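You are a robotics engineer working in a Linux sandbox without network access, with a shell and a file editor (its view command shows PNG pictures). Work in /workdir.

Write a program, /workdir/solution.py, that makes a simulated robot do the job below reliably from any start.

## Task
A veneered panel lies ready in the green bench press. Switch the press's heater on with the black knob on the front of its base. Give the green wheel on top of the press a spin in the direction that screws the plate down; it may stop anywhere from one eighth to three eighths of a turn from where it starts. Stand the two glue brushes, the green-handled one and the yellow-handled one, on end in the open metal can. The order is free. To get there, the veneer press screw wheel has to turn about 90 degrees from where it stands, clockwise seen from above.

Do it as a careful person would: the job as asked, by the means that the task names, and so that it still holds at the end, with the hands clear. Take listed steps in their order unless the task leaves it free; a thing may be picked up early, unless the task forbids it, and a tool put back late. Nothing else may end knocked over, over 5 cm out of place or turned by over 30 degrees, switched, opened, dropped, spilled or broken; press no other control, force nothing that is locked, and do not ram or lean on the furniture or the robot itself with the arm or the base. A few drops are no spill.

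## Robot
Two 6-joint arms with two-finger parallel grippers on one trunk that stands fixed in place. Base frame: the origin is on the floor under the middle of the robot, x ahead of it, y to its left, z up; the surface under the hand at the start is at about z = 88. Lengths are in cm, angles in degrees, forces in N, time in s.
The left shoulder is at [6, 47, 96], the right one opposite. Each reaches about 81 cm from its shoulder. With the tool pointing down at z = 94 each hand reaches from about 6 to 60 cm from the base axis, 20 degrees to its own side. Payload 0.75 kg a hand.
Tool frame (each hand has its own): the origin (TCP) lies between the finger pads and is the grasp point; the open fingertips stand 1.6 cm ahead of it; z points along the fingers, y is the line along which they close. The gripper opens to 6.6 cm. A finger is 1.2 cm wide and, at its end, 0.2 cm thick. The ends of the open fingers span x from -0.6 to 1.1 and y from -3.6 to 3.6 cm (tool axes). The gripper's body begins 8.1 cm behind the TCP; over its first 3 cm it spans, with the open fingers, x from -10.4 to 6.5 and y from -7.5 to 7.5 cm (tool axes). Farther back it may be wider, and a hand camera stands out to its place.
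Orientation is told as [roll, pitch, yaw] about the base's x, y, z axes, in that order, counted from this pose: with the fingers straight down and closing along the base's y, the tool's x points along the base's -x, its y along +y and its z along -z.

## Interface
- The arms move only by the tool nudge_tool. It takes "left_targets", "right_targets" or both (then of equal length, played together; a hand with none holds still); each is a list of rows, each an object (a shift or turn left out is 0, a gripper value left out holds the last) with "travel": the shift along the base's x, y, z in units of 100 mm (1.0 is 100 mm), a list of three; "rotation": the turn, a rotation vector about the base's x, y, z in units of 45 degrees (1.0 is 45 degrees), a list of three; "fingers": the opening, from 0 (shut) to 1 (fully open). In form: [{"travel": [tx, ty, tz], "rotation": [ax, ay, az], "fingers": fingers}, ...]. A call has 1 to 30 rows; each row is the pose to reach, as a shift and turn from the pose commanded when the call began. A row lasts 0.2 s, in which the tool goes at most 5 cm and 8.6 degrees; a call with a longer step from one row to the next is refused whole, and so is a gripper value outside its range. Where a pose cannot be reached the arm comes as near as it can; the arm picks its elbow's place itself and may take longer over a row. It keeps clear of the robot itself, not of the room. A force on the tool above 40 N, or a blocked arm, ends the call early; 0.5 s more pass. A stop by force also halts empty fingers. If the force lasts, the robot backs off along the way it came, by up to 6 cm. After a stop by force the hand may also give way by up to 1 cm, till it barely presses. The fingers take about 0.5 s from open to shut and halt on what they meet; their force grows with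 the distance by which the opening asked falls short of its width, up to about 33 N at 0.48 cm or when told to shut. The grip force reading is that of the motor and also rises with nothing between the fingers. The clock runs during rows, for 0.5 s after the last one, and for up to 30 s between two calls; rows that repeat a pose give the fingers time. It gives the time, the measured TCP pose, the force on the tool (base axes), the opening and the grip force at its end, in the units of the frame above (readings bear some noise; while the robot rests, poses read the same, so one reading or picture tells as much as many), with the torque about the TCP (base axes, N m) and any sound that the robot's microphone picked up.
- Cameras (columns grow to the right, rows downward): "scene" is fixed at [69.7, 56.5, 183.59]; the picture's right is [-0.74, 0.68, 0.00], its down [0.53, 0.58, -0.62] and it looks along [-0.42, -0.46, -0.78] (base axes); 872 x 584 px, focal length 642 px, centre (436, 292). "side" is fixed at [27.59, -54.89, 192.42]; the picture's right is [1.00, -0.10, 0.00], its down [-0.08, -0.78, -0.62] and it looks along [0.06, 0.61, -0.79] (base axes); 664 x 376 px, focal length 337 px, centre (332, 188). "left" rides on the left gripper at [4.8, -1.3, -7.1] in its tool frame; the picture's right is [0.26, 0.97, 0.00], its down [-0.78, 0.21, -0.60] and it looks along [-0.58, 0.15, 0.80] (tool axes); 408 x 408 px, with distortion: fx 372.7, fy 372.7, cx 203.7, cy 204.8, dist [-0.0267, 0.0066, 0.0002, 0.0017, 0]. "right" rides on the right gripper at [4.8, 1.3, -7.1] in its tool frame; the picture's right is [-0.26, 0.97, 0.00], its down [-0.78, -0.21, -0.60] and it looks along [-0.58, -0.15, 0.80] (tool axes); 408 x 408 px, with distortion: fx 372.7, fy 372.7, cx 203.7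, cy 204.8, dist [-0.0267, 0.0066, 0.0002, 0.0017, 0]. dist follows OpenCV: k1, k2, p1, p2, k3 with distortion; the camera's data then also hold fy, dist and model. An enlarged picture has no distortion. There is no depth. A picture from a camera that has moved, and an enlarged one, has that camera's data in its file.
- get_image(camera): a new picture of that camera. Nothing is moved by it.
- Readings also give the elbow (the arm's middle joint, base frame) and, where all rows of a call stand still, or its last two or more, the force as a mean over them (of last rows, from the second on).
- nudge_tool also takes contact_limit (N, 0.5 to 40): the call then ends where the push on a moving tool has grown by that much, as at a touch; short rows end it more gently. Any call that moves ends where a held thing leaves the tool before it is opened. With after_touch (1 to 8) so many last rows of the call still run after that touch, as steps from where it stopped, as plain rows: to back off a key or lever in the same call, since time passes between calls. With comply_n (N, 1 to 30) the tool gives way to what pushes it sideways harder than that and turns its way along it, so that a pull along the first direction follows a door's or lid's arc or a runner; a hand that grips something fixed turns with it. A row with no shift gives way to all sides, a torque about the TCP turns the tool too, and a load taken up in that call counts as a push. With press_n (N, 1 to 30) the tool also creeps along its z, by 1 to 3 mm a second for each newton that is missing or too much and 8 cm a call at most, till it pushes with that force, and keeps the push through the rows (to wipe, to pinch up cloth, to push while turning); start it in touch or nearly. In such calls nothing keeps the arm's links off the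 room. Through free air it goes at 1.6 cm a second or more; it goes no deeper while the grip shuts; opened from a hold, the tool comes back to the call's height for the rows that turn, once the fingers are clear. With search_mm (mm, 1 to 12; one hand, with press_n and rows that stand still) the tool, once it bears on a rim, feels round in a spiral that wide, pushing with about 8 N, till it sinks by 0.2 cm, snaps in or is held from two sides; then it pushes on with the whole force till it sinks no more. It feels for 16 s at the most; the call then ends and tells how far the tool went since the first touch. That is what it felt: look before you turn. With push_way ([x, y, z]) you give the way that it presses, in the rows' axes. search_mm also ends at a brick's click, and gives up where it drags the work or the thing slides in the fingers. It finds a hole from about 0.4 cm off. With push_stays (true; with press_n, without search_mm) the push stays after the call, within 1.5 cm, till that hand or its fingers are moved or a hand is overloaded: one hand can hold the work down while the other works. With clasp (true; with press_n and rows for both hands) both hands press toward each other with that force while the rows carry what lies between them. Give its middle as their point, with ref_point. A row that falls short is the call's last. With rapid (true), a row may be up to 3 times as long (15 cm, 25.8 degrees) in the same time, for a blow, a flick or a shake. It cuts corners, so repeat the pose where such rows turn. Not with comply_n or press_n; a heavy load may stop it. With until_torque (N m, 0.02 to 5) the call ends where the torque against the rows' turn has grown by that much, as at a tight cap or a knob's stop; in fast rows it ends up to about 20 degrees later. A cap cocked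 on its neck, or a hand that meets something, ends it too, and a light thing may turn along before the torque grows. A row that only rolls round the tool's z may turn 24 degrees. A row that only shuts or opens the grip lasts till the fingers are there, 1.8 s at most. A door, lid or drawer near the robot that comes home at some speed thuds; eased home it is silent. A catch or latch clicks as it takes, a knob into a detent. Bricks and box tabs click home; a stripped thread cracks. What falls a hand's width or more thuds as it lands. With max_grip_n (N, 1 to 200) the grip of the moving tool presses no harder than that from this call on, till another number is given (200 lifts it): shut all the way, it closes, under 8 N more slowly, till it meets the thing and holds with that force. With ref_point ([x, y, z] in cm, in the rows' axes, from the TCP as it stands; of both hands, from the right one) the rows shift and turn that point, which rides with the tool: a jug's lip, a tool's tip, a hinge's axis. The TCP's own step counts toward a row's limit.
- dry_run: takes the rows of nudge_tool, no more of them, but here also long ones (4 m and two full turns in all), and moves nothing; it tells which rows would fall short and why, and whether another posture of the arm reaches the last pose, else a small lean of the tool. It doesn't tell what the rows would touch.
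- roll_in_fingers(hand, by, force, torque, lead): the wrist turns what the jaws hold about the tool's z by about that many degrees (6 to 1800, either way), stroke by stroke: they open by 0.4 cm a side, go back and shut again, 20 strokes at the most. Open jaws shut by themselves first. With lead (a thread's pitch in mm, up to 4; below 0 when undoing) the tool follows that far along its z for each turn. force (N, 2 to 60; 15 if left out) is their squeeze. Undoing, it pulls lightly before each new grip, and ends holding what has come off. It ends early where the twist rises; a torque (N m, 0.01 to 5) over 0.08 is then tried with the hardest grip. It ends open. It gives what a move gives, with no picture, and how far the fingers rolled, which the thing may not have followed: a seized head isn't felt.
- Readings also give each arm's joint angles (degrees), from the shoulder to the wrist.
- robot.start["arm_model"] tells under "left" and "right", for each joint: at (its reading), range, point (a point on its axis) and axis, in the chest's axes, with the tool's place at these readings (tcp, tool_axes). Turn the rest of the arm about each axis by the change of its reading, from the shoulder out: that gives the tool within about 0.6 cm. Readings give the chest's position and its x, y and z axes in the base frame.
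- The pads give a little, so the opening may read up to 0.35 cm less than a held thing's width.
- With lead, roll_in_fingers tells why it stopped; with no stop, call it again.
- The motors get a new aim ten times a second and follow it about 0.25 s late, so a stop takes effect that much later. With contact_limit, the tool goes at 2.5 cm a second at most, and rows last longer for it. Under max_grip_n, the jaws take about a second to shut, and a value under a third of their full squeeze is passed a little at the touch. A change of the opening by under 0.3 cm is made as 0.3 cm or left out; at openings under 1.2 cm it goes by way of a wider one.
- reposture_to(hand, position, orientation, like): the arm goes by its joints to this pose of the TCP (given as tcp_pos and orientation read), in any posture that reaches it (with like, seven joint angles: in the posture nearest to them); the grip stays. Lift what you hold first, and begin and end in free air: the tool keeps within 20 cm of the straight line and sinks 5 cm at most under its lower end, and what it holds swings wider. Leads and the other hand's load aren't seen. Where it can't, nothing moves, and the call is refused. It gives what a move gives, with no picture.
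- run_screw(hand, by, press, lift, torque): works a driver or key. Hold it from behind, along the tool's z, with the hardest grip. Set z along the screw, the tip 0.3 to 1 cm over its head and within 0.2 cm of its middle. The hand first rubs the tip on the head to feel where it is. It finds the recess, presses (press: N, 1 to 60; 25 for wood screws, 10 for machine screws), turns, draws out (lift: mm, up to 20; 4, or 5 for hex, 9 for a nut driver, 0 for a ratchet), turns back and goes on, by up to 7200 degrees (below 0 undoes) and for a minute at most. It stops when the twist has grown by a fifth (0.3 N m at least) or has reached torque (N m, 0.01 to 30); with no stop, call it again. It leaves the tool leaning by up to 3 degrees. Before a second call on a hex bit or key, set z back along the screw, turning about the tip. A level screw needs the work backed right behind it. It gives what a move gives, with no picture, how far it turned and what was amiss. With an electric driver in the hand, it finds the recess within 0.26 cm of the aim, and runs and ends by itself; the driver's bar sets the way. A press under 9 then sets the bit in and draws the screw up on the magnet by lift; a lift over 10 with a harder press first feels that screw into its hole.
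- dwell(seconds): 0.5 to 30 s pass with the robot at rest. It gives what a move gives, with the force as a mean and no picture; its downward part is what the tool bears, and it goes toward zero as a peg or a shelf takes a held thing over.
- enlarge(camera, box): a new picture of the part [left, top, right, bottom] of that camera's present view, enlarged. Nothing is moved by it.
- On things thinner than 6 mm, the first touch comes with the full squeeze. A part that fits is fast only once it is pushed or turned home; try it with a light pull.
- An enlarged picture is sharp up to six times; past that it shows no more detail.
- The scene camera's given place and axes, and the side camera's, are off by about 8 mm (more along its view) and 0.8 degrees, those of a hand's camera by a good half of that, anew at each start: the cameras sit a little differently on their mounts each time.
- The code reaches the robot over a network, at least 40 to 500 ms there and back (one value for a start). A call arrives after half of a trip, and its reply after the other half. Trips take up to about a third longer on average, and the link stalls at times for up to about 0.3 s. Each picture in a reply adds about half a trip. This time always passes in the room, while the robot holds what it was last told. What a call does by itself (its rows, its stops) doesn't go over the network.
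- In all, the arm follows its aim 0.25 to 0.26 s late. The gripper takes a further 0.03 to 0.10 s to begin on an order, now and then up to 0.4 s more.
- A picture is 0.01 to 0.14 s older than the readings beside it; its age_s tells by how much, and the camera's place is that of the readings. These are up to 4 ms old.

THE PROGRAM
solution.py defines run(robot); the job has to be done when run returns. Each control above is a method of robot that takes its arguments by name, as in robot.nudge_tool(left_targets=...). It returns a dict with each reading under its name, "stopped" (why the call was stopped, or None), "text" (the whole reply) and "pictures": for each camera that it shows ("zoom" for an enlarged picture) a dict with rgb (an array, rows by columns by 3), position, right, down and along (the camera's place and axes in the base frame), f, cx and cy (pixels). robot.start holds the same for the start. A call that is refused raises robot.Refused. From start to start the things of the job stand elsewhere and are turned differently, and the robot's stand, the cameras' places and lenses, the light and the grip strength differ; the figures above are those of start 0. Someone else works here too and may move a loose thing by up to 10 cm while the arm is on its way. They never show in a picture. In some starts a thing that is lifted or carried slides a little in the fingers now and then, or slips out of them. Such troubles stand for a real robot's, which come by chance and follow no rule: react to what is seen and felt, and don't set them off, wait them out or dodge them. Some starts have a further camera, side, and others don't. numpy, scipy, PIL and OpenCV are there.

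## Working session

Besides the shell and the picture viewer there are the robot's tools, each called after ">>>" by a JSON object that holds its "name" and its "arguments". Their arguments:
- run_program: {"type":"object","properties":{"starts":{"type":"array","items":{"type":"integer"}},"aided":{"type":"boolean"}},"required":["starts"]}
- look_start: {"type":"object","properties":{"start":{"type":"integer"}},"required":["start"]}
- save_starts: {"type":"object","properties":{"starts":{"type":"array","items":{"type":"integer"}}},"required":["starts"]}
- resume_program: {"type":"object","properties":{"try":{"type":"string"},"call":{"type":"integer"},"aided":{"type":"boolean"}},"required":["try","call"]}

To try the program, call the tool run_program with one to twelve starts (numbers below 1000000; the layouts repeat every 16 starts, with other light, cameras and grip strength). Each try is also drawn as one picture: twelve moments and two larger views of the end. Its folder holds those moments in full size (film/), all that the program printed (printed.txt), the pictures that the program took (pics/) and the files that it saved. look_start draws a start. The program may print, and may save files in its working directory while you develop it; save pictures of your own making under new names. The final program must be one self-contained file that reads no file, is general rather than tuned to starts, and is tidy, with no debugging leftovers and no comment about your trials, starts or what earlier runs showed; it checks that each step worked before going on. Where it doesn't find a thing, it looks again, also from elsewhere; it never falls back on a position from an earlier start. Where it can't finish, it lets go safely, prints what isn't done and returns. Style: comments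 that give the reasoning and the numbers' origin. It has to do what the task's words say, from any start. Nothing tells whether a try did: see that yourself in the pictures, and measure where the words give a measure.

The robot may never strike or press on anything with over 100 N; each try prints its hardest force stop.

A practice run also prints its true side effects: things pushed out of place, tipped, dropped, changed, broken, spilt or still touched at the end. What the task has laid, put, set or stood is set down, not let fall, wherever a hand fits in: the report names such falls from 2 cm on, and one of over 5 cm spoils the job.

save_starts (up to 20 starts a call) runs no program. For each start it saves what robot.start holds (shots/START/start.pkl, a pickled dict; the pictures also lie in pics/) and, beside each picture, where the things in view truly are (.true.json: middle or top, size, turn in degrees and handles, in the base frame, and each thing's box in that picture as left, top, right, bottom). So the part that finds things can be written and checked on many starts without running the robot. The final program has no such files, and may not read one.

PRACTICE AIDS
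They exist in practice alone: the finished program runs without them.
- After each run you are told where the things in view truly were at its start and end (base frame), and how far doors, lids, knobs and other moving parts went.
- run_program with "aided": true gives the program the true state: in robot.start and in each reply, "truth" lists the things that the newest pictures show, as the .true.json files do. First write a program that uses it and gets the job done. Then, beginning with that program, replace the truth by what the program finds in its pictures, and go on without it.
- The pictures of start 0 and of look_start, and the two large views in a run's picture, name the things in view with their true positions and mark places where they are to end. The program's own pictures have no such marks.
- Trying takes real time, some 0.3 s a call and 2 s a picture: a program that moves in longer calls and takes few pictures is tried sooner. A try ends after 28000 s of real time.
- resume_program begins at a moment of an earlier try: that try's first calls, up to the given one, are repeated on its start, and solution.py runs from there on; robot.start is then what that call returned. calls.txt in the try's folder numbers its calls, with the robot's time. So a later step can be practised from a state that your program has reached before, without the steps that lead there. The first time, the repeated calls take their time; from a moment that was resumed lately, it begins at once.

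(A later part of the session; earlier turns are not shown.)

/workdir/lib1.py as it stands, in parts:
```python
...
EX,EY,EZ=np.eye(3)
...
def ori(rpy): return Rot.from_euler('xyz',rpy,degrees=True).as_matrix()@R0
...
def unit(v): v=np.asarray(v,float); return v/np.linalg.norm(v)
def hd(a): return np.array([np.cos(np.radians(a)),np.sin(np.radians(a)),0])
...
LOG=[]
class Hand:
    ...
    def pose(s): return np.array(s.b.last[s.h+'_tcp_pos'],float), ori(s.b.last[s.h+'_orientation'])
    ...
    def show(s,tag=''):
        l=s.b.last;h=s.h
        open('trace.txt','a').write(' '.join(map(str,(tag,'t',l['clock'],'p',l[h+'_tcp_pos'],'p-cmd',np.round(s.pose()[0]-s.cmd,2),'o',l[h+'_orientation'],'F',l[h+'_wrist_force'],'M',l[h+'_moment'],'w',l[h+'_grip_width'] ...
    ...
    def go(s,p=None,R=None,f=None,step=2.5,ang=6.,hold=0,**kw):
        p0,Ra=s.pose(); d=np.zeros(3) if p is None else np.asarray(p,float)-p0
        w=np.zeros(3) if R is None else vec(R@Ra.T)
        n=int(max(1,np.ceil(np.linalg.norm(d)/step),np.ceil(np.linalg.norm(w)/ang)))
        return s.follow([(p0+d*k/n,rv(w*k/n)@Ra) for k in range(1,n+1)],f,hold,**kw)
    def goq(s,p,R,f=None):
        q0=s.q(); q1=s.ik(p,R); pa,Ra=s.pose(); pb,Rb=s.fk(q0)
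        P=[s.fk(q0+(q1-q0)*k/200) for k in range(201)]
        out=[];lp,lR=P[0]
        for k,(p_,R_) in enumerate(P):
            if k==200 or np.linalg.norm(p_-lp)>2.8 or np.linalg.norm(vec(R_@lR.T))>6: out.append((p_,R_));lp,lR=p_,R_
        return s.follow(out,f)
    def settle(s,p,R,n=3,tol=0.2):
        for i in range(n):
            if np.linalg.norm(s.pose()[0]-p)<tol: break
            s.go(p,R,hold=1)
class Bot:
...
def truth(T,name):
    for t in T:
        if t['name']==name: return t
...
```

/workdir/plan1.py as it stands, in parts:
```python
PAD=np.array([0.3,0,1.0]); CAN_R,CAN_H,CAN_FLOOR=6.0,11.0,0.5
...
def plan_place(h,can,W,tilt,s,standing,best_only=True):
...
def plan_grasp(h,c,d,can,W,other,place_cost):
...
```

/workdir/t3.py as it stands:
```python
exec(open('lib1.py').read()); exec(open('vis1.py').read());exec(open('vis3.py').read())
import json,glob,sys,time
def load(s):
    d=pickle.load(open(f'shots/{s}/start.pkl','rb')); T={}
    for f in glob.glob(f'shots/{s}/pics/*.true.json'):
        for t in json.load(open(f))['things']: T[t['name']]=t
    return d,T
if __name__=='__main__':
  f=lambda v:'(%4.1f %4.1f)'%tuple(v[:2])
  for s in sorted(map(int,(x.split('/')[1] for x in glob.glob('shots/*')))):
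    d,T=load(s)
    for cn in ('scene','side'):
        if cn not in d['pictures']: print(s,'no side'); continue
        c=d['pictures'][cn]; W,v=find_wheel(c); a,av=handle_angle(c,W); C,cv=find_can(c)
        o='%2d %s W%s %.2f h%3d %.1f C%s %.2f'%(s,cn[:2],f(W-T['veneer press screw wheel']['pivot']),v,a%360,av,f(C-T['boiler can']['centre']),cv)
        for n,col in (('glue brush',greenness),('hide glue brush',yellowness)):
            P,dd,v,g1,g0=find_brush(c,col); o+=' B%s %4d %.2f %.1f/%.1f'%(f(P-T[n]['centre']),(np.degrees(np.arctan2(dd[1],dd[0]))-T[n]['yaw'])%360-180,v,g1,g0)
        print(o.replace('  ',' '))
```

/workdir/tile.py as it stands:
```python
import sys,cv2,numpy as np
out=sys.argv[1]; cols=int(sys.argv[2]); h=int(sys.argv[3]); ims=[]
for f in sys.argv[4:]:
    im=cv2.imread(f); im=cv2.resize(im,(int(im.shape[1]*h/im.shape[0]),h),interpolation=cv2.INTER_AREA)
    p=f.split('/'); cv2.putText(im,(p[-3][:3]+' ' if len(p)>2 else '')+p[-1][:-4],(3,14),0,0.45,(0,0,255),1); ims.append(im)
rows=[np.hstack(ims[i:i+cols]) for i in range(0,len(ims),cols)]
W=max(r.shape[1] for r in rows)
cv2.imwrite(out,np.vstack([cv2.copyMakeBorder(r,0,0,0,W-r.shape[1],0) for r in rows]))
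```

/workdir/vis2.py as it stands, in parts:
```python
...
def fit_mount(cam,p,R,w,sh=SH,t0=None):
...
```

```bash
cd /workdir && cut -c1-180 runs/010_start8/trace.txt runs/010_start11/trace.txt runs/010_start15/trace.txt; python3 tile.py my/t.png 5 300 $(ls runs/010_start8/pics/*_left.png | tail -n +2| sed -n '1,4p;7p;9p')  $(ls runs/010_start11/pics/*_left.png | tail -n +2 | sed -n '1p;9p') $(ls runs/010_start15/pics/*_left.png | tail -n +2 | sed -n '1p;9p')
```

```text
mount [ 0.32 -0.06 -1.11] 0.81
pitch 5
w0 t 3.4 p [53.23 27.54 132.16] p-cmd [-0.24  0.05 -0.55] o [0.6 -61.1 -20.5] F [-15.7 8.2 -16.7] M [0.16 0.49 -0.04] w 6.6 0.1 q [24  5 52 -4 62  3] stop None []
w1 t 5.4 p [59.79 24.96 129.38] p-cmd [-0.38 -0.12  0.19] o [-0.9 -80.8 -19.4] F [2.2 -2.0 8.6] M [0.11 0.32 0.02] w 6.6 0.0 q [23  7 69 -7 24  7] stop None []
w2 t 11.2 p [65.86 22.78 126.13] p-cmd [ 1.28 -0.6  -2.89] o [-4.8 -84.8 -15.4] F [16.7 -8.9 6.0] M [0.21 0.46 0.11] w 6.6 0.1 q [ 23  19  61 -10  16  10] stop None []
shut t 17.0 p [65.67 22.55 126.3] p-cmd [ 1.09 -0.83 -2.72] o [1.0 -85.0 -21.4] F [13.2 -7.8 3.3] M [0.19 0.07 0.0] w 1.55 8.4 q [ 23  18  61 -10  16  10] stop None []
turn t 20.2 p [66.25 25.45 126.19] p-cmd [ 0.84 -2.07 -3.16] o [-1.6 -84.6 -19.5] F [22.7 -14.9 5.9] M [0.25 -0.14 -0.11] w 1.61 10.7 q [19 17 63  8 16 -7] stop None []
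now 28.1
turn t 23.9 p [68.58 28.52 126.24] p-cmd [ 0.27 -2.88 -3.54] o [1.0 -84.1 -22.0] F [-28.4 -5.1 -17.8] M [0.1 -0.54 0.11] w 1.84 11.8 q [ 14  21  57  20  19 -20] stop None []
now 61.1
turn t 26.5 p [70.57 29.44 126.38] p-cmd [0. 0. 0.] o [-1.6 -84.6 -18.7] F [23.4 -3.1 13.5] M [0.09 0.3 -0.16] w 1.84 9.4 q [ 13  25  50  20  22 -19] stop stopped in row 5 (left ha
now 80.3
mount [ 0.04  0.04 -0.63] 0.73
pitch 10
w0 t 3.0 p [48.54 32.66 132.25] p-cmd [ 0.07  0.17 -0.46] o [-0.1 -61.4 -19.8] F [-8.3 3.4 -8.7] M [0.03 0.37 -0.05] w 6.6 0.0 q [18 -8 68  2 59 -2] stop None []
w1 t 4.9 p [54.84 30.03 129.21] p-cmd [-0.05  0.08  0.09] o [0.3 -75.5 -20.2] F [0.4 0.9 6.6] M [0.11 0.23 0.01] w 6.6 0.0 q [19 -5 80  2 30 -2] stop None []
w2 t 8.1 p [60.67 28.04 126.45] p-cmd [ 0.05 -0.19 -0.98] o [0.0 -80.2 -19.8] F [-12.6 4.3 -8.7] M [-0.07 -0.01 -0.03] w 6.6 0.0 q [19  5 76  3 18 -3] stop None []
shut t 13.8 p [60.98 28.93 126.81] p-cmd [ 0.36  0.7  -0.62] o [2.7 -80.4 -21.6] F [-8.3 5.0 -1.2] M [0.02 -0.33 0.07] w 1.65 10.2 q [18  5 76  3 19 -4] stop None []
turn t 17.0 p [61.26 30.07 126.81] p-cmd [ 0.08 -0.91 -0.46] o [-5.1 -80.6 -16.8] F [2.2 -4.6 4.8] M [0.0 -0.32 0.06] w 1.54 9.0 q [ 14   5  76  22  20 -21] stop None []
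now 9.9
turn t 20.4 p [63.85 34.45 126.71] p-cmd [-0.24 -0.78 -0.39] o [0.8 -79.9 -20.5] F [-16.1 -3.0 -0.3] M [-0.02 -0.31 0.15] w 1.54 8.9 q [  8   8  71  29  23 -29] stop None []
now 52.0
turn t 23.9 p [67.99 35.81 126.72] p-cmd [-0.02 -0.25 -0.32] o [0.4 -80.2 -19.9] F [-20.5 -0.4 -4.0] M [-0.15 -0.2 0.05] w 1.43 7.8 q [  6  17  59  30  27 -30] stop None []
now 84.4
mount [-0.46 -0.33  0.23] 0.66
pitch 15
w0 t 3.3 p [43.45 22.52 132.25] p-cmd [-0.02  0.03 -0.46] o [0.9 -61.2 -20.6] F [-8.9 10.0 -14.4] M [0.18 0.46 0.04] w 6.61 0.0 q [ 42  -7  66 -22  63  21] stop None []
w1 t 4.8 p [49.74 20.22 129.35] p-cmd [-0.27  0.14  0.21] o [-1.4 -70.7 -19.0] F [0.5 -2.0 8.3] M [0.14 0.38 0.15] w 6.61 0.0 q [ 38  -3  74 -25  42  25] stop None []
w2 t 7.4 p [55.79 18.0 126.57] p-cmd [-0.   -0.14 -0.88] o [0.6 -75.2 -20.5] F [-13.2 8.4 -8.7] M [0.23 0.33 0.22] w 6.61 0.0 q [ 35   7  70 -29  32  29] stop None []
shut t 12.7 p [55.8 17.9 126.89] p-cmd [ 0.01 -0.24 -0.56] o [-0.3 -75.7 -19.6] F [-8.5 3.3 -1.1] M [0.08 0.01 0.01] w 1.52 8.4 q [ 35   7  70 -30  32  30] stop None []
turn t 15.4 p [56.76 20.94 126.46] p-cmd [ 0.2  -0.97 -0.76] o [-0.7 -75.1 -19.7] F [12.9 -13.3 13.6] M [0.21 0.39 0.13] w 1.48 9.0 q [ 31   5  73 -20  29  21] stop None []
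now 29.3
turn t 18.1 p [58.58 23.43 126.16] p-cmd [-0.42 -1.85 -1.27] o [-1.5 -74.2 -19.8] F [-16.1 -2.1 -14.7] M [-0.12 -0.47 -0.11] w 1.56 10.1 q [26  6 71 -8 29  9] stop None []
now 54.7
turn t 21.0 p [62.74 24.72 126.23] p-cmd [-0.48 -2.4  -1.71] o [-1.2 -74.2 -19.6] F [-25.6 -1.3 -13.9] M [-0.14 -0.47 -0.09] w 1.56 10.3 q [22 14 61 -2 31  2] stop None []
now 89.6
```

View /workdir/my/t.png

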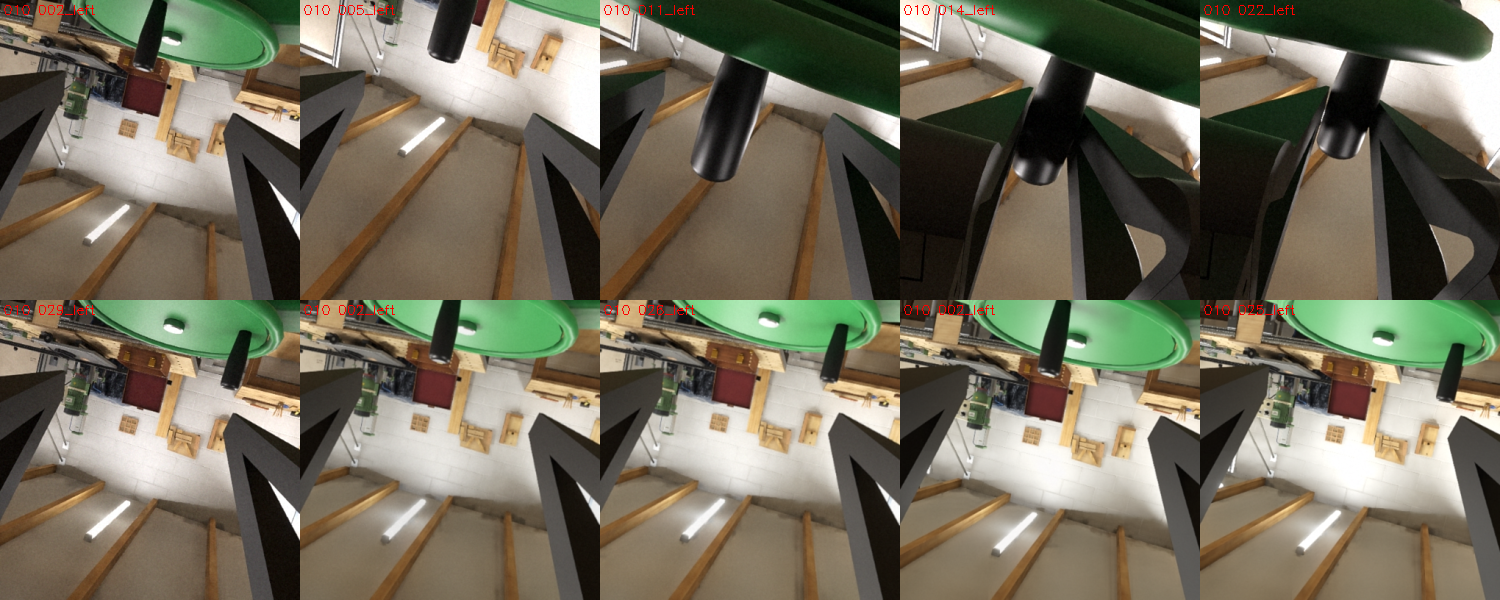

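```bash
cd /workdir && cat > e6.py <<'E'
import functools
def note(*a): open('trace.txt','a').write(' '.join(str(np.round(x,2)) if not isinstance(x,str) else x for x in a)+'\n')
def run(robot):
    b=Bot(robot); T=robot.start['truth']; H=b.R
    W=np.array(truth(T,'veneer press screw wheel')['pivot']); can=np.array(truth(T,'boiler can')['centre'])
    mount,sc=fit_mount(robot.start['pictures']['right'],*H.pose(),6.6); note('mount',mount,sc)
    def pic(c,tag):
        b.pic(c,tag); LOG[-1]['truth']=b.truth
    try:
      for az in (15,45):
        H.goq(H.S*[1,1,0]+36*hd(az)+EZ*116,ori([0,0,az])); H.show('survey'); pic('right','survey')
      B=[(np.array(truth(T,n)['centre']),-hd(truth(T,n)['yaw'])) for n in ('glue brush','hide glue brush')]
      standing=None
      for i,(c,d) in enumerate(B):
        pp=functools.lru_cache(None)(lambda t,s_: plan_place(H,can,W,t,s_,standing))
        pc=lambda t,s_: pp(t,s_)[0] if pp(t,s_) else np.inf
        c2,d2=B[1]
        cost,sg,s,tilt,lean,gap,R,g=plan_grasp(H,c,d,can,W,(c2-9.75*d2,c2+9.75*d2) if i==0 else None,pc)
        note('grasp',cost,sg,s,tilt,lean,gap); f=sg*d; p=g-R@PAD
        k=np.tan(np.radians(tilt+7))
        H.goq(p-f*(k*14+3)+EZ*22,R); 
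        H.go(p-f*(k*14+3)+EZ*14,R); H.show('far'); pic('right','far%d'%i)
        H.go(p-f*(k*6+2)+EZ*6,R,f=0.75); H.show('near'); pic('right','near%d'%i)
        H.go(p+EZ*3,R); H.settle(p+EZ*3,R,tol=0.5); H.show('over'); pic('right','over%d'%i)
        H.go(hold=8,press_n=3,push_way=[0,0,-1]); H.show('touch'); pic('right','touch%d'%i)
        H.go(f=0,hold=2); H.show('shut'); pic('right','shut%d'%i)
        H.go(H.pose()[0]+EZ*6,R); H.show('lift'); pic('right','lift%d'%i)
        H.go(H.pose()[0]*[1,1,0]+EZ*114-f*4,R); H.show('up')
        pen,off,side,R,F,u,a,l=pp(tilt,s); note('place',pen,off,side)
        down=F+s*u-R@PAD; hover=down-1.2*l+EZ*(CAN_H+2.5); look=hover-13*a
        H.goq(look,R); H.show('look'); pic('right','look%d'%i); pic('scene','look%d'%i)
        H.go(hover,R); H.show('hover'); pic('right','hover%d'%i); pic('scene','hover%d'%i); pic('side','hover%d'%i)
        note(str([t for t in b.truth if 'brush' in t['name']]))
        H.go(down+EZ*3,R,step=1.5); H.show('in')
        H.go(hold=8,press_n=2,push_way=[0,0,-1]); H.show('down'); pic('right','down%d'%i); note(down); pic('scene','down%d'%i)
        note(str([t for t in b.truth if 'brush' in t['name']]))
        H.go(f=0.35,hold=2);H.go(f=0.8,hold=2); H.go(H.pose()[0]-R[:,2]*7,R); H.go(look,R,f=1); H.show('out'); pic('right','out%d'%i)
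        standing=(F,F+19.5*unit(EZ+0.38*l))
      H.goq(np.array([30,-47,116.]),ori([0,0,0])); pic('scene','end'); pic('side','end')
    finally:
      pickle.dump((LOG,mount),open('log.pkl','wb'))
E
cat lib1.py vis1.py vis2.py vis3.py plan1.py e6.py > solution.py
```

```text
(no output)
```

>>> {"name": "run_program", "arguments": {"starts": [0,9], "aided": true}}

```text
start 0: the program ran to its end; ended at 79 s after 70 calls; force stops 0; side effects: none; picture: runs/011_start0/film.png
truly, at the start (base frame, cm): veneer press heater switch middle [46.8, 36.0, 91.6], turned to -0.0 degrees (shut 0.0, open 90.0); veneer press screw wheel middle [62.7, 23.0, 122.3], turned to 0.0 degrees (shut 0.0, open 1800.0); glue brush middle [33.9, -11.6, 88.6], turned 105.0 degrees; boiler can middle [45.0, -8.0, 93.5], turned 0.0 degrees; hide glue brush middle [35.7, -27.2, 88.6], turned 7.0 degrees; glue rag middle [35.3, -44.7, 88.3], its own corners [[26.9, -52.5, 88.4], [42.6, -53.0, 88.3], [43.4, -37.3, 88.3], [27.7, -36.8, 88.4]], 100% lying open; brad tacker trigger middle [60.8, -67.0, 104.3], slid to -0.0 (shut 0.0, open 0.4); veneer press platen middle [63.0, 23.0, 103.2], slid to 0.0 (shut 0.0, open 4.0); brad tacker safety nose middle [57.6, -67.0, 89.1], slid to -0.0 (shut 0.0, open 0.4); tack cloth middle [36.2, 73.3, 80.3], its own corners [[28.6, 63.9, 80.4], [45.2, 65.7, 80.4], [43.6, 82.3, 80.3], [27.0, 80.5, 80.4]], 100% lying open
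truly, at the end (base frame, cm): veneer press heater switch middle [46.8, 36.0, 91.6], turned to -0.0 degrees (shut 0.0, open 90.0); veneer press screw wheel middle [62.7, 23.0, 122.3], turned to 0.0 degrees (shut 0.0, open 1800.0); glue brush middle [33.9, -11.6, 88.6], turned 105.0 degrees; boiler can middle [45.0, -8.0, 93.5], turned 0.0 degrees; hide glue brush middle [35.7, -27.2, 88.6], turned 7.0 degrees; glue rag middle [35.3, -44.7, 88.3], its own corners [[26.9, -52.5, 88.4], [42.6, -53.0, 88.3], [43.4, -37.3, 88.3], [27.7, -36.8, 88.4]], 100% lying open; brad tacker trigger middle [60.8, -67.0, 104.3], slid to -0.0 (shut 0.0, open 0.4); veneer press platen middle [63.0, 23.0, 103.2], slid to 0.0 (shut 0.0, open 4.0); brad tacker safety nose middle [57.6, -67.0, 89.1], slid to -0.0 (shut 0.0, open 0.4); tack cloth middle [36.2, 73.3, 80.3], its own corners [[28.6, 63.9, 80.4], [45.2, 65.7, 80.4], [43.6, 82.3, 80.3], [27.0, 80.5, 80.4]], 100% lying open
truly, parts that move: veneer press heater switch turns from 0 (shut) to 90 (open) degrees: -0 at the start, -0 to -0 on the way, -0 at the end; veneer press screw wheel turns from 0 (shut) to 1800 (open) degrees: 0 at the start, 0 to 0 on the way, 0 at the end; brad tacker trigger slides from 0 (shut) to 4 (open) mm: -0 at the start, -0 to -0 on the way, -0 at the end; veneer press platen slides from 0 (shut) to 40 (open) mm: 0 at the start, 0 to 0 on the way, 0 at the end; brad tacker safety nose slides from 0 (shut) to 4 (open) mm: -0 at the start, -0 to -0 on the way, -0 at the end

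start 9: the program crashed; ended at 4 s after 4 calls; force stops 0; side effects: none; picture: runs/011_start9/film.png
truly, at the start (base frame, cm): veneer press heater switch middle [56.8, 36.0, 91.6], turned to -0.0 degrees (shut 0.0, open 90.0); veneer press screw wheel middle [72.7, 23.0, 122.3], turned to 0.0 degrees (shut 0.0, open 1800.0); glue brush middle [55.5, -14.4, 88.6], turned -85.0 degrees; boiler can middle [41.1, -9.3, 93.5], turned -1.0 degrees; hide glue brush middle [45.0, -32.6, 88.6], turned 177.0 degrees; glue rag middle [45.3, -44.7, 88.3], its own corners [[36.9, -52.5, 88.4], [52.6, -53.0, 88.3], [53.4, -37.3, 88.3], [37.7, -36.8, 88.4]], 100% lying open
truly, at the end (base frame, cm): veneer press heater switch middle [56.8, 36.0, 91.6], turned to -0.0 degrees (shut 0.0, open 90.0); veneer press screw wheel middle [72.7, 23.0, 122.3], turned to 0.0 degrees (shut 0.0, open 1800.0); glue brush middle [55.5, -14.4, 88.6], turned -85.0 degrees; boiler can middle [41.1, -9.3, 93.5], turned -1.0 degrees; hide glue brush middle [45.0, -32.6, 88.6], turned 177.0 degrees; glue rag middle [45.3, -44.7, 88.3], its own corners [[36.9, -52.5, 88.4], [52.6, -53.0, 88.3], [53.4, -37.3, 88.3], [37.7, -36.8, 88.4]], 100% lying open
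truly, parts that move: veneer press heater switch turns from 0 (shut) to 90 (open) degrees: -0 at the start, -0 to -0 on the way, -0 at the end; veneer press screw wheel turns from 0 (shut) to 1800 (open) degrees: 0 at the start, 0 to 0 on the way, 0 at the end; brad tacker trigger slides from 0 (shut) to 4 (open) mm: -0 at the start, -0 to -0 on the way, -0 at the end
Traceback (most recent call last):
  File "solution.py", line 268, in run
    H.goq(p-f*(k*14+3)+EZ*22,R);
    ~~~~~^^^^^^^^^^^^^^^^^^^^^^
  File "solution.py", line 53, in goq
    P=[s.fk(q0+(q1-q0)*k/200) for k in range(201)]
                ~~^~~
TypeError: unsupported operand type(s) for -: 'NoneType' and 'float'
```

```bash
cd /workdir && cut -c1-420 runs/011_start0/trace.txt; python3 tile.py my/t.png 6 260 $(ls runs/011_start0/pics/*_right.png | tail -n +2)
```

```text
mount [ 0.14 -0.21  0.66] 0.73
survey t 1.9 p [40.62 -37.69 115.96] p-cmd [-0.15 -0.01 -0.04] o [-0.1 0.0 14.9] F [-16.2 -4.9 -14.5] M [0.21 -0.25 0.06] w 6.59 0.0 q [ 15   3  66   0 110   0] stop None []
survey t 3.9 p [31.82 -21.61 115.82] p-cmd [ 0.21 -0.07 -0.22] o [0.0 0.0 44.7] F [4.9 2.1 5.2] M [-0.19 0.1 0.0] w 6.59 0.0 q [ 44   4  66   0 110   0] stop None []
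grasp 0.37 -1 14.5 30 0 3.1
far t 8.7 p [38.45 -29.5 103.93] p-cmd [ 0.11  0.08 -0.5 ] o [0.0 -30.3 104.9] F [15.6 3.9 4.3] M [-0.14 0.29 0.16] w 6.59 0.0 q [ 12   1  98  30  83 -97] stop None []
near t 10.3 p [36.77 -23.02 96.42] p-cmd [ 0.   -0.22  0.3 ] o [-2.7 -29.9 106.8] F [3.0 -0.5 6.7] M [-0.19 0.26 0.29] w 5.0 0.0 q [ 23   4 109  33  64 -97] stop None []
over t 12.9 p [35.17 -16.27 92.59] p-cmd [-0.47 -0.23 -0.4 ] o [0.2 -30.1 104.9] F [-10.7 -6.7 -1.2] M [0.02 -0.11 -0.05] w 5.0 0.0 q [ 34  12 107  35  57 -90] stop None []
touch t 15.3 p [35.54 -16.1 91.75] p-cmd [-0.1  -0.06 -1.24] o [-0.8 -30.4 105.5] F [2.5 1.5 6.2] M [-0.2 0.27 0.26] w 5.0 0.1 q [ 34  13 108  36  55 -92] stop None []
shut t 16.8 p [35.54 -16.12 91.62] p-cmd [-0.1  -0.08 -1.37] o [-0.7 -30.2 105.4] F [2.4 1.4 6.5] M [-0.21 0.29 0.25] w 0.0 19.3 q [ 34  13 108  36  55 -92] stop None []
lift t 18.0 p [35.24 -16.22 95.83] p-cmd [-0.4  -0.18 -3.16] o [2.6 -29.3 103.8] F [-1.2 0.0 -9.7] M [0.2 -0.33 -0.17] w 0.0 20.0 q [ 34  10 102  32  64 -84] stop None []
up t 20.2 p [36.9 -19.59 114.25] p-cmd [ 0.23  0.32 -2.91] o [-0.5 -30.3 105.0] F [-4.3 -0.8 -10.4] M [0.03 -0.32 -0.17] w 0.0 19.7 q [ 28   5  74  29  93 -73] stop None []
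place 0.37 45 -90
look t 27.7 p [47.23 -22.29 117.4] p-cmd [-0.1   0.04 -2.03] o [-20.3 57.2 -104.9] F [-19.0 -3.5 -9.0] M [-0.19 0.06 0.14] w 0.0 19.3 q [ 10  18  63  60  94 111] stop None []
hover t 29.7 p [47.65 -9.22 116.51] p-cmd [-0.01 -0.16 -2.03] o [-20.4 58.4 -107.9] F [-21.4 -11.7 -10.9] M [-0.05 0.23 0.39] w 0.0 19.2 q [ 25  26  52  57  79 122] stop None []
[{'name': 'glue brush', 'centre': [33.9, -11.6, 88.6], 'size': [19.5, 1.6, 1.2], 'yaw': 105.0, 'tilt': 0, 'foot_top_z': [88.0, 89.2]}, {'name': 'hide glue brush', 'centre': [35.7, -27.2, 88.6], 'size': [19.5, 1.8, 1.2], 'yaw': 7.0, 'tilt': 0, 'foot_top_z': [88.0, 89.2]}]
in t 32.2 p [48.61 -8.91 106.67] p-cmd [-0.16 -0.06 -1.38] o [-17.4 58.8 -104.9] F [4.0 0.7 6.5] M [-0.21 0.13 0.39] w 0.0 19.8 q [ 25  27  69  61  70 104] stop None []
down t 34.6 p [48.63 -8.91 104.53] p-cmd [-0.14 -0.06 -3.52] o [-17.6 58.8 -105.0] F [3.9 1.0 6.5] M [-0.14 0.18 0.38] w 0.0 19.8 q [ 25  28  72  62  68 101] stop None []
[ 48.76  -9.02 103.02]
[{'name': 'glue brush', 'centre': [33.9, -11.6, 88.6], 'size': [19.5, 1.6, 1.2], 'yaw': 105.0, 'tilt': 0, 'foot_top_z': [88.0, 89.2]}, {'name': 'hide glue brush', 'centre': [35.7, -27.2, 88.6], 'size': [19.5, 1.8, 1.2], 'yaw': 7.0, 'tilt': 0, 'foot_top_z': [88.0, 89.2]}]
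out t 40.4 p [48.16 -21.98 116.87] p-cmd [ 0.7   0.23 -5.79] o [-19.6 58.9 -106.9] F [-0.2 1.0 -9.2] M [0.03 -0.24 -0.33] w 6.59 0.1 q [ 10  18  65  61  90 110] stop None []
grasp 2.09 -1 14.5 30 0 3.7
far t 47.4 p [17.12 -29.81 103.74] p-cmd [-0.35  0.   -3.31] o [-0.1 -29.9 7.0] F [-2.1 7.8 6.1] M [-0.35 0.15 -0.17] w 6.59 0.0 q [ 86 -38 132 -30  81  82] stop None []
near t 49.0 p [24.28 -28.7 95.9] p-cmd [-0.34 -0.1  -3.03] o [1.0 -30.5 6.3] F [-1.1 1.4 8.0] M [-0.22 0.17 -0.26] w 5.0 0.0 q [ 64 -28 142 -32  52  74] stop None []
over t 51.2 p [30.85 -27.78 92.54] p-cmd [-0.63 -0.35 -3.45] o [-0.2 -30.0 7.5] F [-8.8 -7.9 -1.3] M [-0.29 0.02 -0.11] w 5.0 0.1 q [ 50 -14 138 -34  38  66] stop None []
touch t 53.7 p [31.24 -27.39 91.92] p-cmd [-0.24  0.04 -4.07] o [0.5 -30.6 7.2] F [0.7 1.2 7.0] M [-0.28 0.17 -0.25] w 5.0 0.1 q [ 50 -13 138 -35  36  68] stop None []
shut t 55.3 p [31.21 -27.42 91.87] p-cmd [-0.27  0.01 -4.12] o [0.4 -30.5 7.2] F [0.2 -0.3 6.7] M [-0.17 0.09 -0.11] w 0.0 26.0 q [ 50 -12 138 -35  36  68] stop None []
lift t 56.6 p [30.95 -27.72 96.37] p-cmd [-0.53 -0.29 -5.62] o [-1.7 -28.7 8.1] F [0.3 1.9 -11.1] M [0.22 -0.24 0.14] w 0.0 26.0 q [ 50 -17 132 -28  48  58] stop None []
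up t 58.8 p [27.51 -27.63 114.18] p-cmd [-0.    0.29 -5.44] o [0.2 -30.1 6.7] F [2.9 0.2 -8.2] M [0.34 -0.06 0.11] w 0.0 25.6 q [ 57 -26 105 -23  82  50] stop None []
place 2.09 45 90
look t 63.2 p [41.84 -22.19 117.09] p-cmd [-0.61  0.11 -4.87] o [17.2 56.4 -76.2] F [-14.0 -2.9 -7.6] M [-0.26 0.19 0.32] w 0.0 25.6 q [13 -2 89 56 75 92] stop None []
hover t 65.1 p [42.69 -9.37 116.2] p-cmd [-0.36 -0.24 -5.18] o [19.3 59.1 -73.8] F [-13.0 -9.3 -8.0] M [-0.02 0.21 0.35] w 0.0 26.0 q [ 30   9  79  55  60 100] stop None []
[{'name': 'glue brush', 'centre': [33.9, -11.6, 88.6], 'size': [19.5, 1.6, 1.2], 'yaw': 105.0, 'tilt': 0, 'foot_top_z': [88.0, 89.2]}, {'name': 'hide glue brush', 'centre': [35.7, -27.2, 88.6], 'size': [19.5, 1.8, 1.2], 'yaw': 7.0, 'tilt': 0, 'foot_top_z': [88.0, 89.2]}]
in t 67.3 p [41.34 -8.9 106.89] p-cmd [-0.26 -0.12 -4.31] o [21.3 58.7 -71.8] F [3.6 0.0 6.6] M [-0.15 0.15 0.36] w 0.0 25.5 q [32  9 97 65 49 81] stop None []
down t 69.7 p [41.3 -8.91 105.09] p-cmd [-0.3  -0.13 -6.11] o [21.2 58.8 -72.0] F [3.4 0.3 7.5] M [-0.1 0.13 0.41] w 0.0 25.9 q [32 10 99 68 48 77] stop None []
[ 41.24  -9.02 103.02]
[{'name': 'glue brush', 'centre': [33.9, -11.6, 88.6], 'size': [19.5, 1.6, 1.2], 'yaw': 105.0, 'tilt': 0, 'foot_top_z': [88.0, 89.2]}, {'name': 'hide glue brush', 'centre': [35.7, -27.2, 88.6], 'size': [19.5, 1.8, 1.2], 'yaw': 7.0, 'tilt': 0, 'foot_top_z': [88.0, 89.2]}]
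out t 75.2 p [42.59 -22.02 116.29] p-cmd [ 0.37  0.42 -7.76] o [17.5 58.8 -75.2] F [1.4 1.2 -8.7] M [0.16 -0.19 -0.28] w 6.59 0.0 q [12  0 90 59 75 89] stop None []
```

View /workdir/my/t.png

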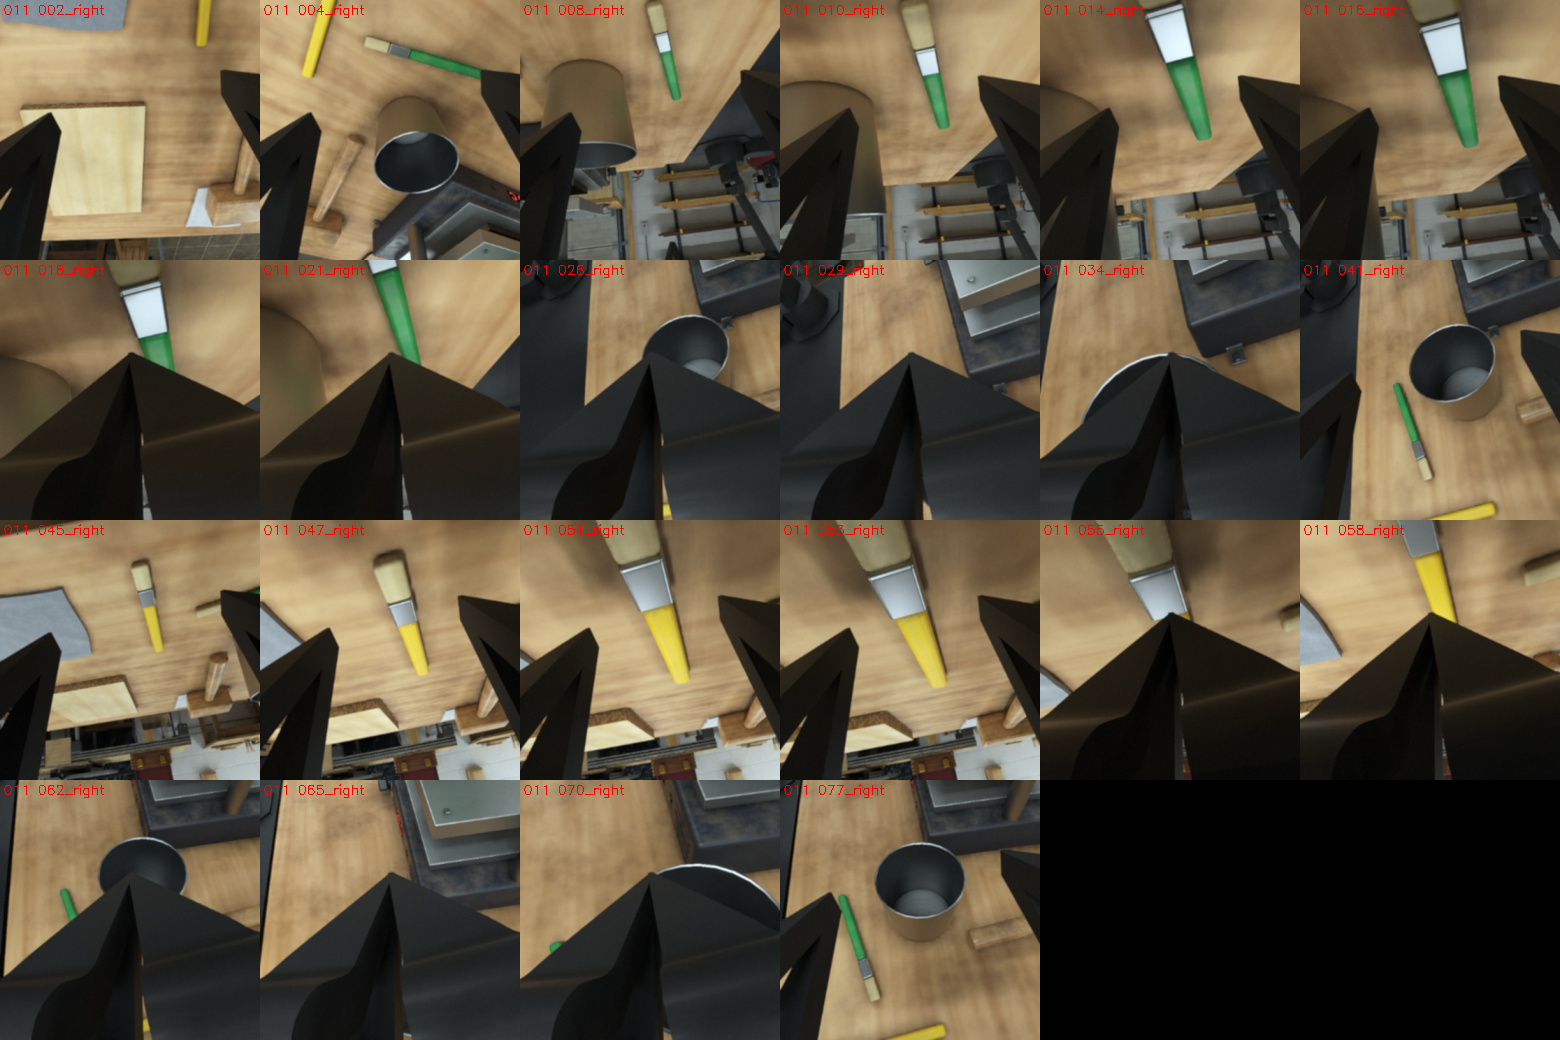

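```bash
cd /workdir && python3 - <<'E'
exec(open('t3.py').read().split("if __name__")[0])
print({(tuple(T['glue brush']['size']),tuple(T['hide glue brush']['size']),tuple(T['boiler can']['size'])) for T in (load(s)[1] for s in range(32))})
d,T=load(0); print(d['arm_model']['right']); print({k:v for k,v in d['pictures']['right'].items() if k!='rgb'})
LOG,mount=pickle.load(open('runs/011_start0/log.pkl','rb'))
ims=[]
for e in LOG:
    if e['tag'] in('near0','near1','far1') or (e['tag']=='out1'):
        im=cv2.resize(e['cam']['rgb'][:240,110:330,::-1],None,fx=1.8,fy=1.8,interpolation=cv2.INTER_CUBIC); ims.append(im)
cv2.imwrite('my/t.png',np.hstack(ims))
E
```

```text
{((19.5, 1.6, 1.2), (19.5, 1.8, 1.2), (12.0, 11.4, 11.0))}
{'at': [0.03, -19.28, 0.0, 90.79, -0.11, 108.89, 0.09], 'range': [[-175.0, 175.0], [-104.0, 70.0], [0.0, 0.0], [2.0, 178.0], [-175.0, 175.0], [-105.0, 126.0], [-175.0, 175.0]], 'point': [[6.0, -47.0, -4.8], [6.0, -47.0, 0.0], [6.0, -47.0, 0.0], [1.72, -47.0, 30.28], [20.68, -46.99, 36.62], [30.17, -46.99, 39.8], [30.09, -47.01, 29.32]], 'axis': [[0.0, 0.0, 1.0], [-0.0005, 1.0, 0.0], [0.0, 0.0, 0.0], [-0.0005, 1.0, 0.0], [0.9484, 0.0005, 0.3171], [0.0001, 1.0, -0.0018], [-0.0071, -0.0018, -1.0]], 'slides': [False, False, False, False, False, False, False], 'tcp': [30.03, -47.02, 19.82], 'tool_axes': [[-1.0, 0.0025, 0.0063], [0.0025, 1.0, -0.0018], [-0.0063, -0.0018, -1.0]]}
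{'position': array([ 25.31, -45.73, 122.9 ]), 'right': array([ 0.2598,  0.9656, -0.0045]), 'down': array([ 0.7789, -0.2068,  0.5921]), 'along': array([ 0.5708, -0.1573, -0.8059]), 'f': 372.7, 'cx': 203.7, 'cy': 204.8, 'fy': 372.7, 'dist': array([-0.0267,  0.0066,  0.0002,  0.0017,  0.    ]), 'model': 'radial', 'age_s': 0.031}
```

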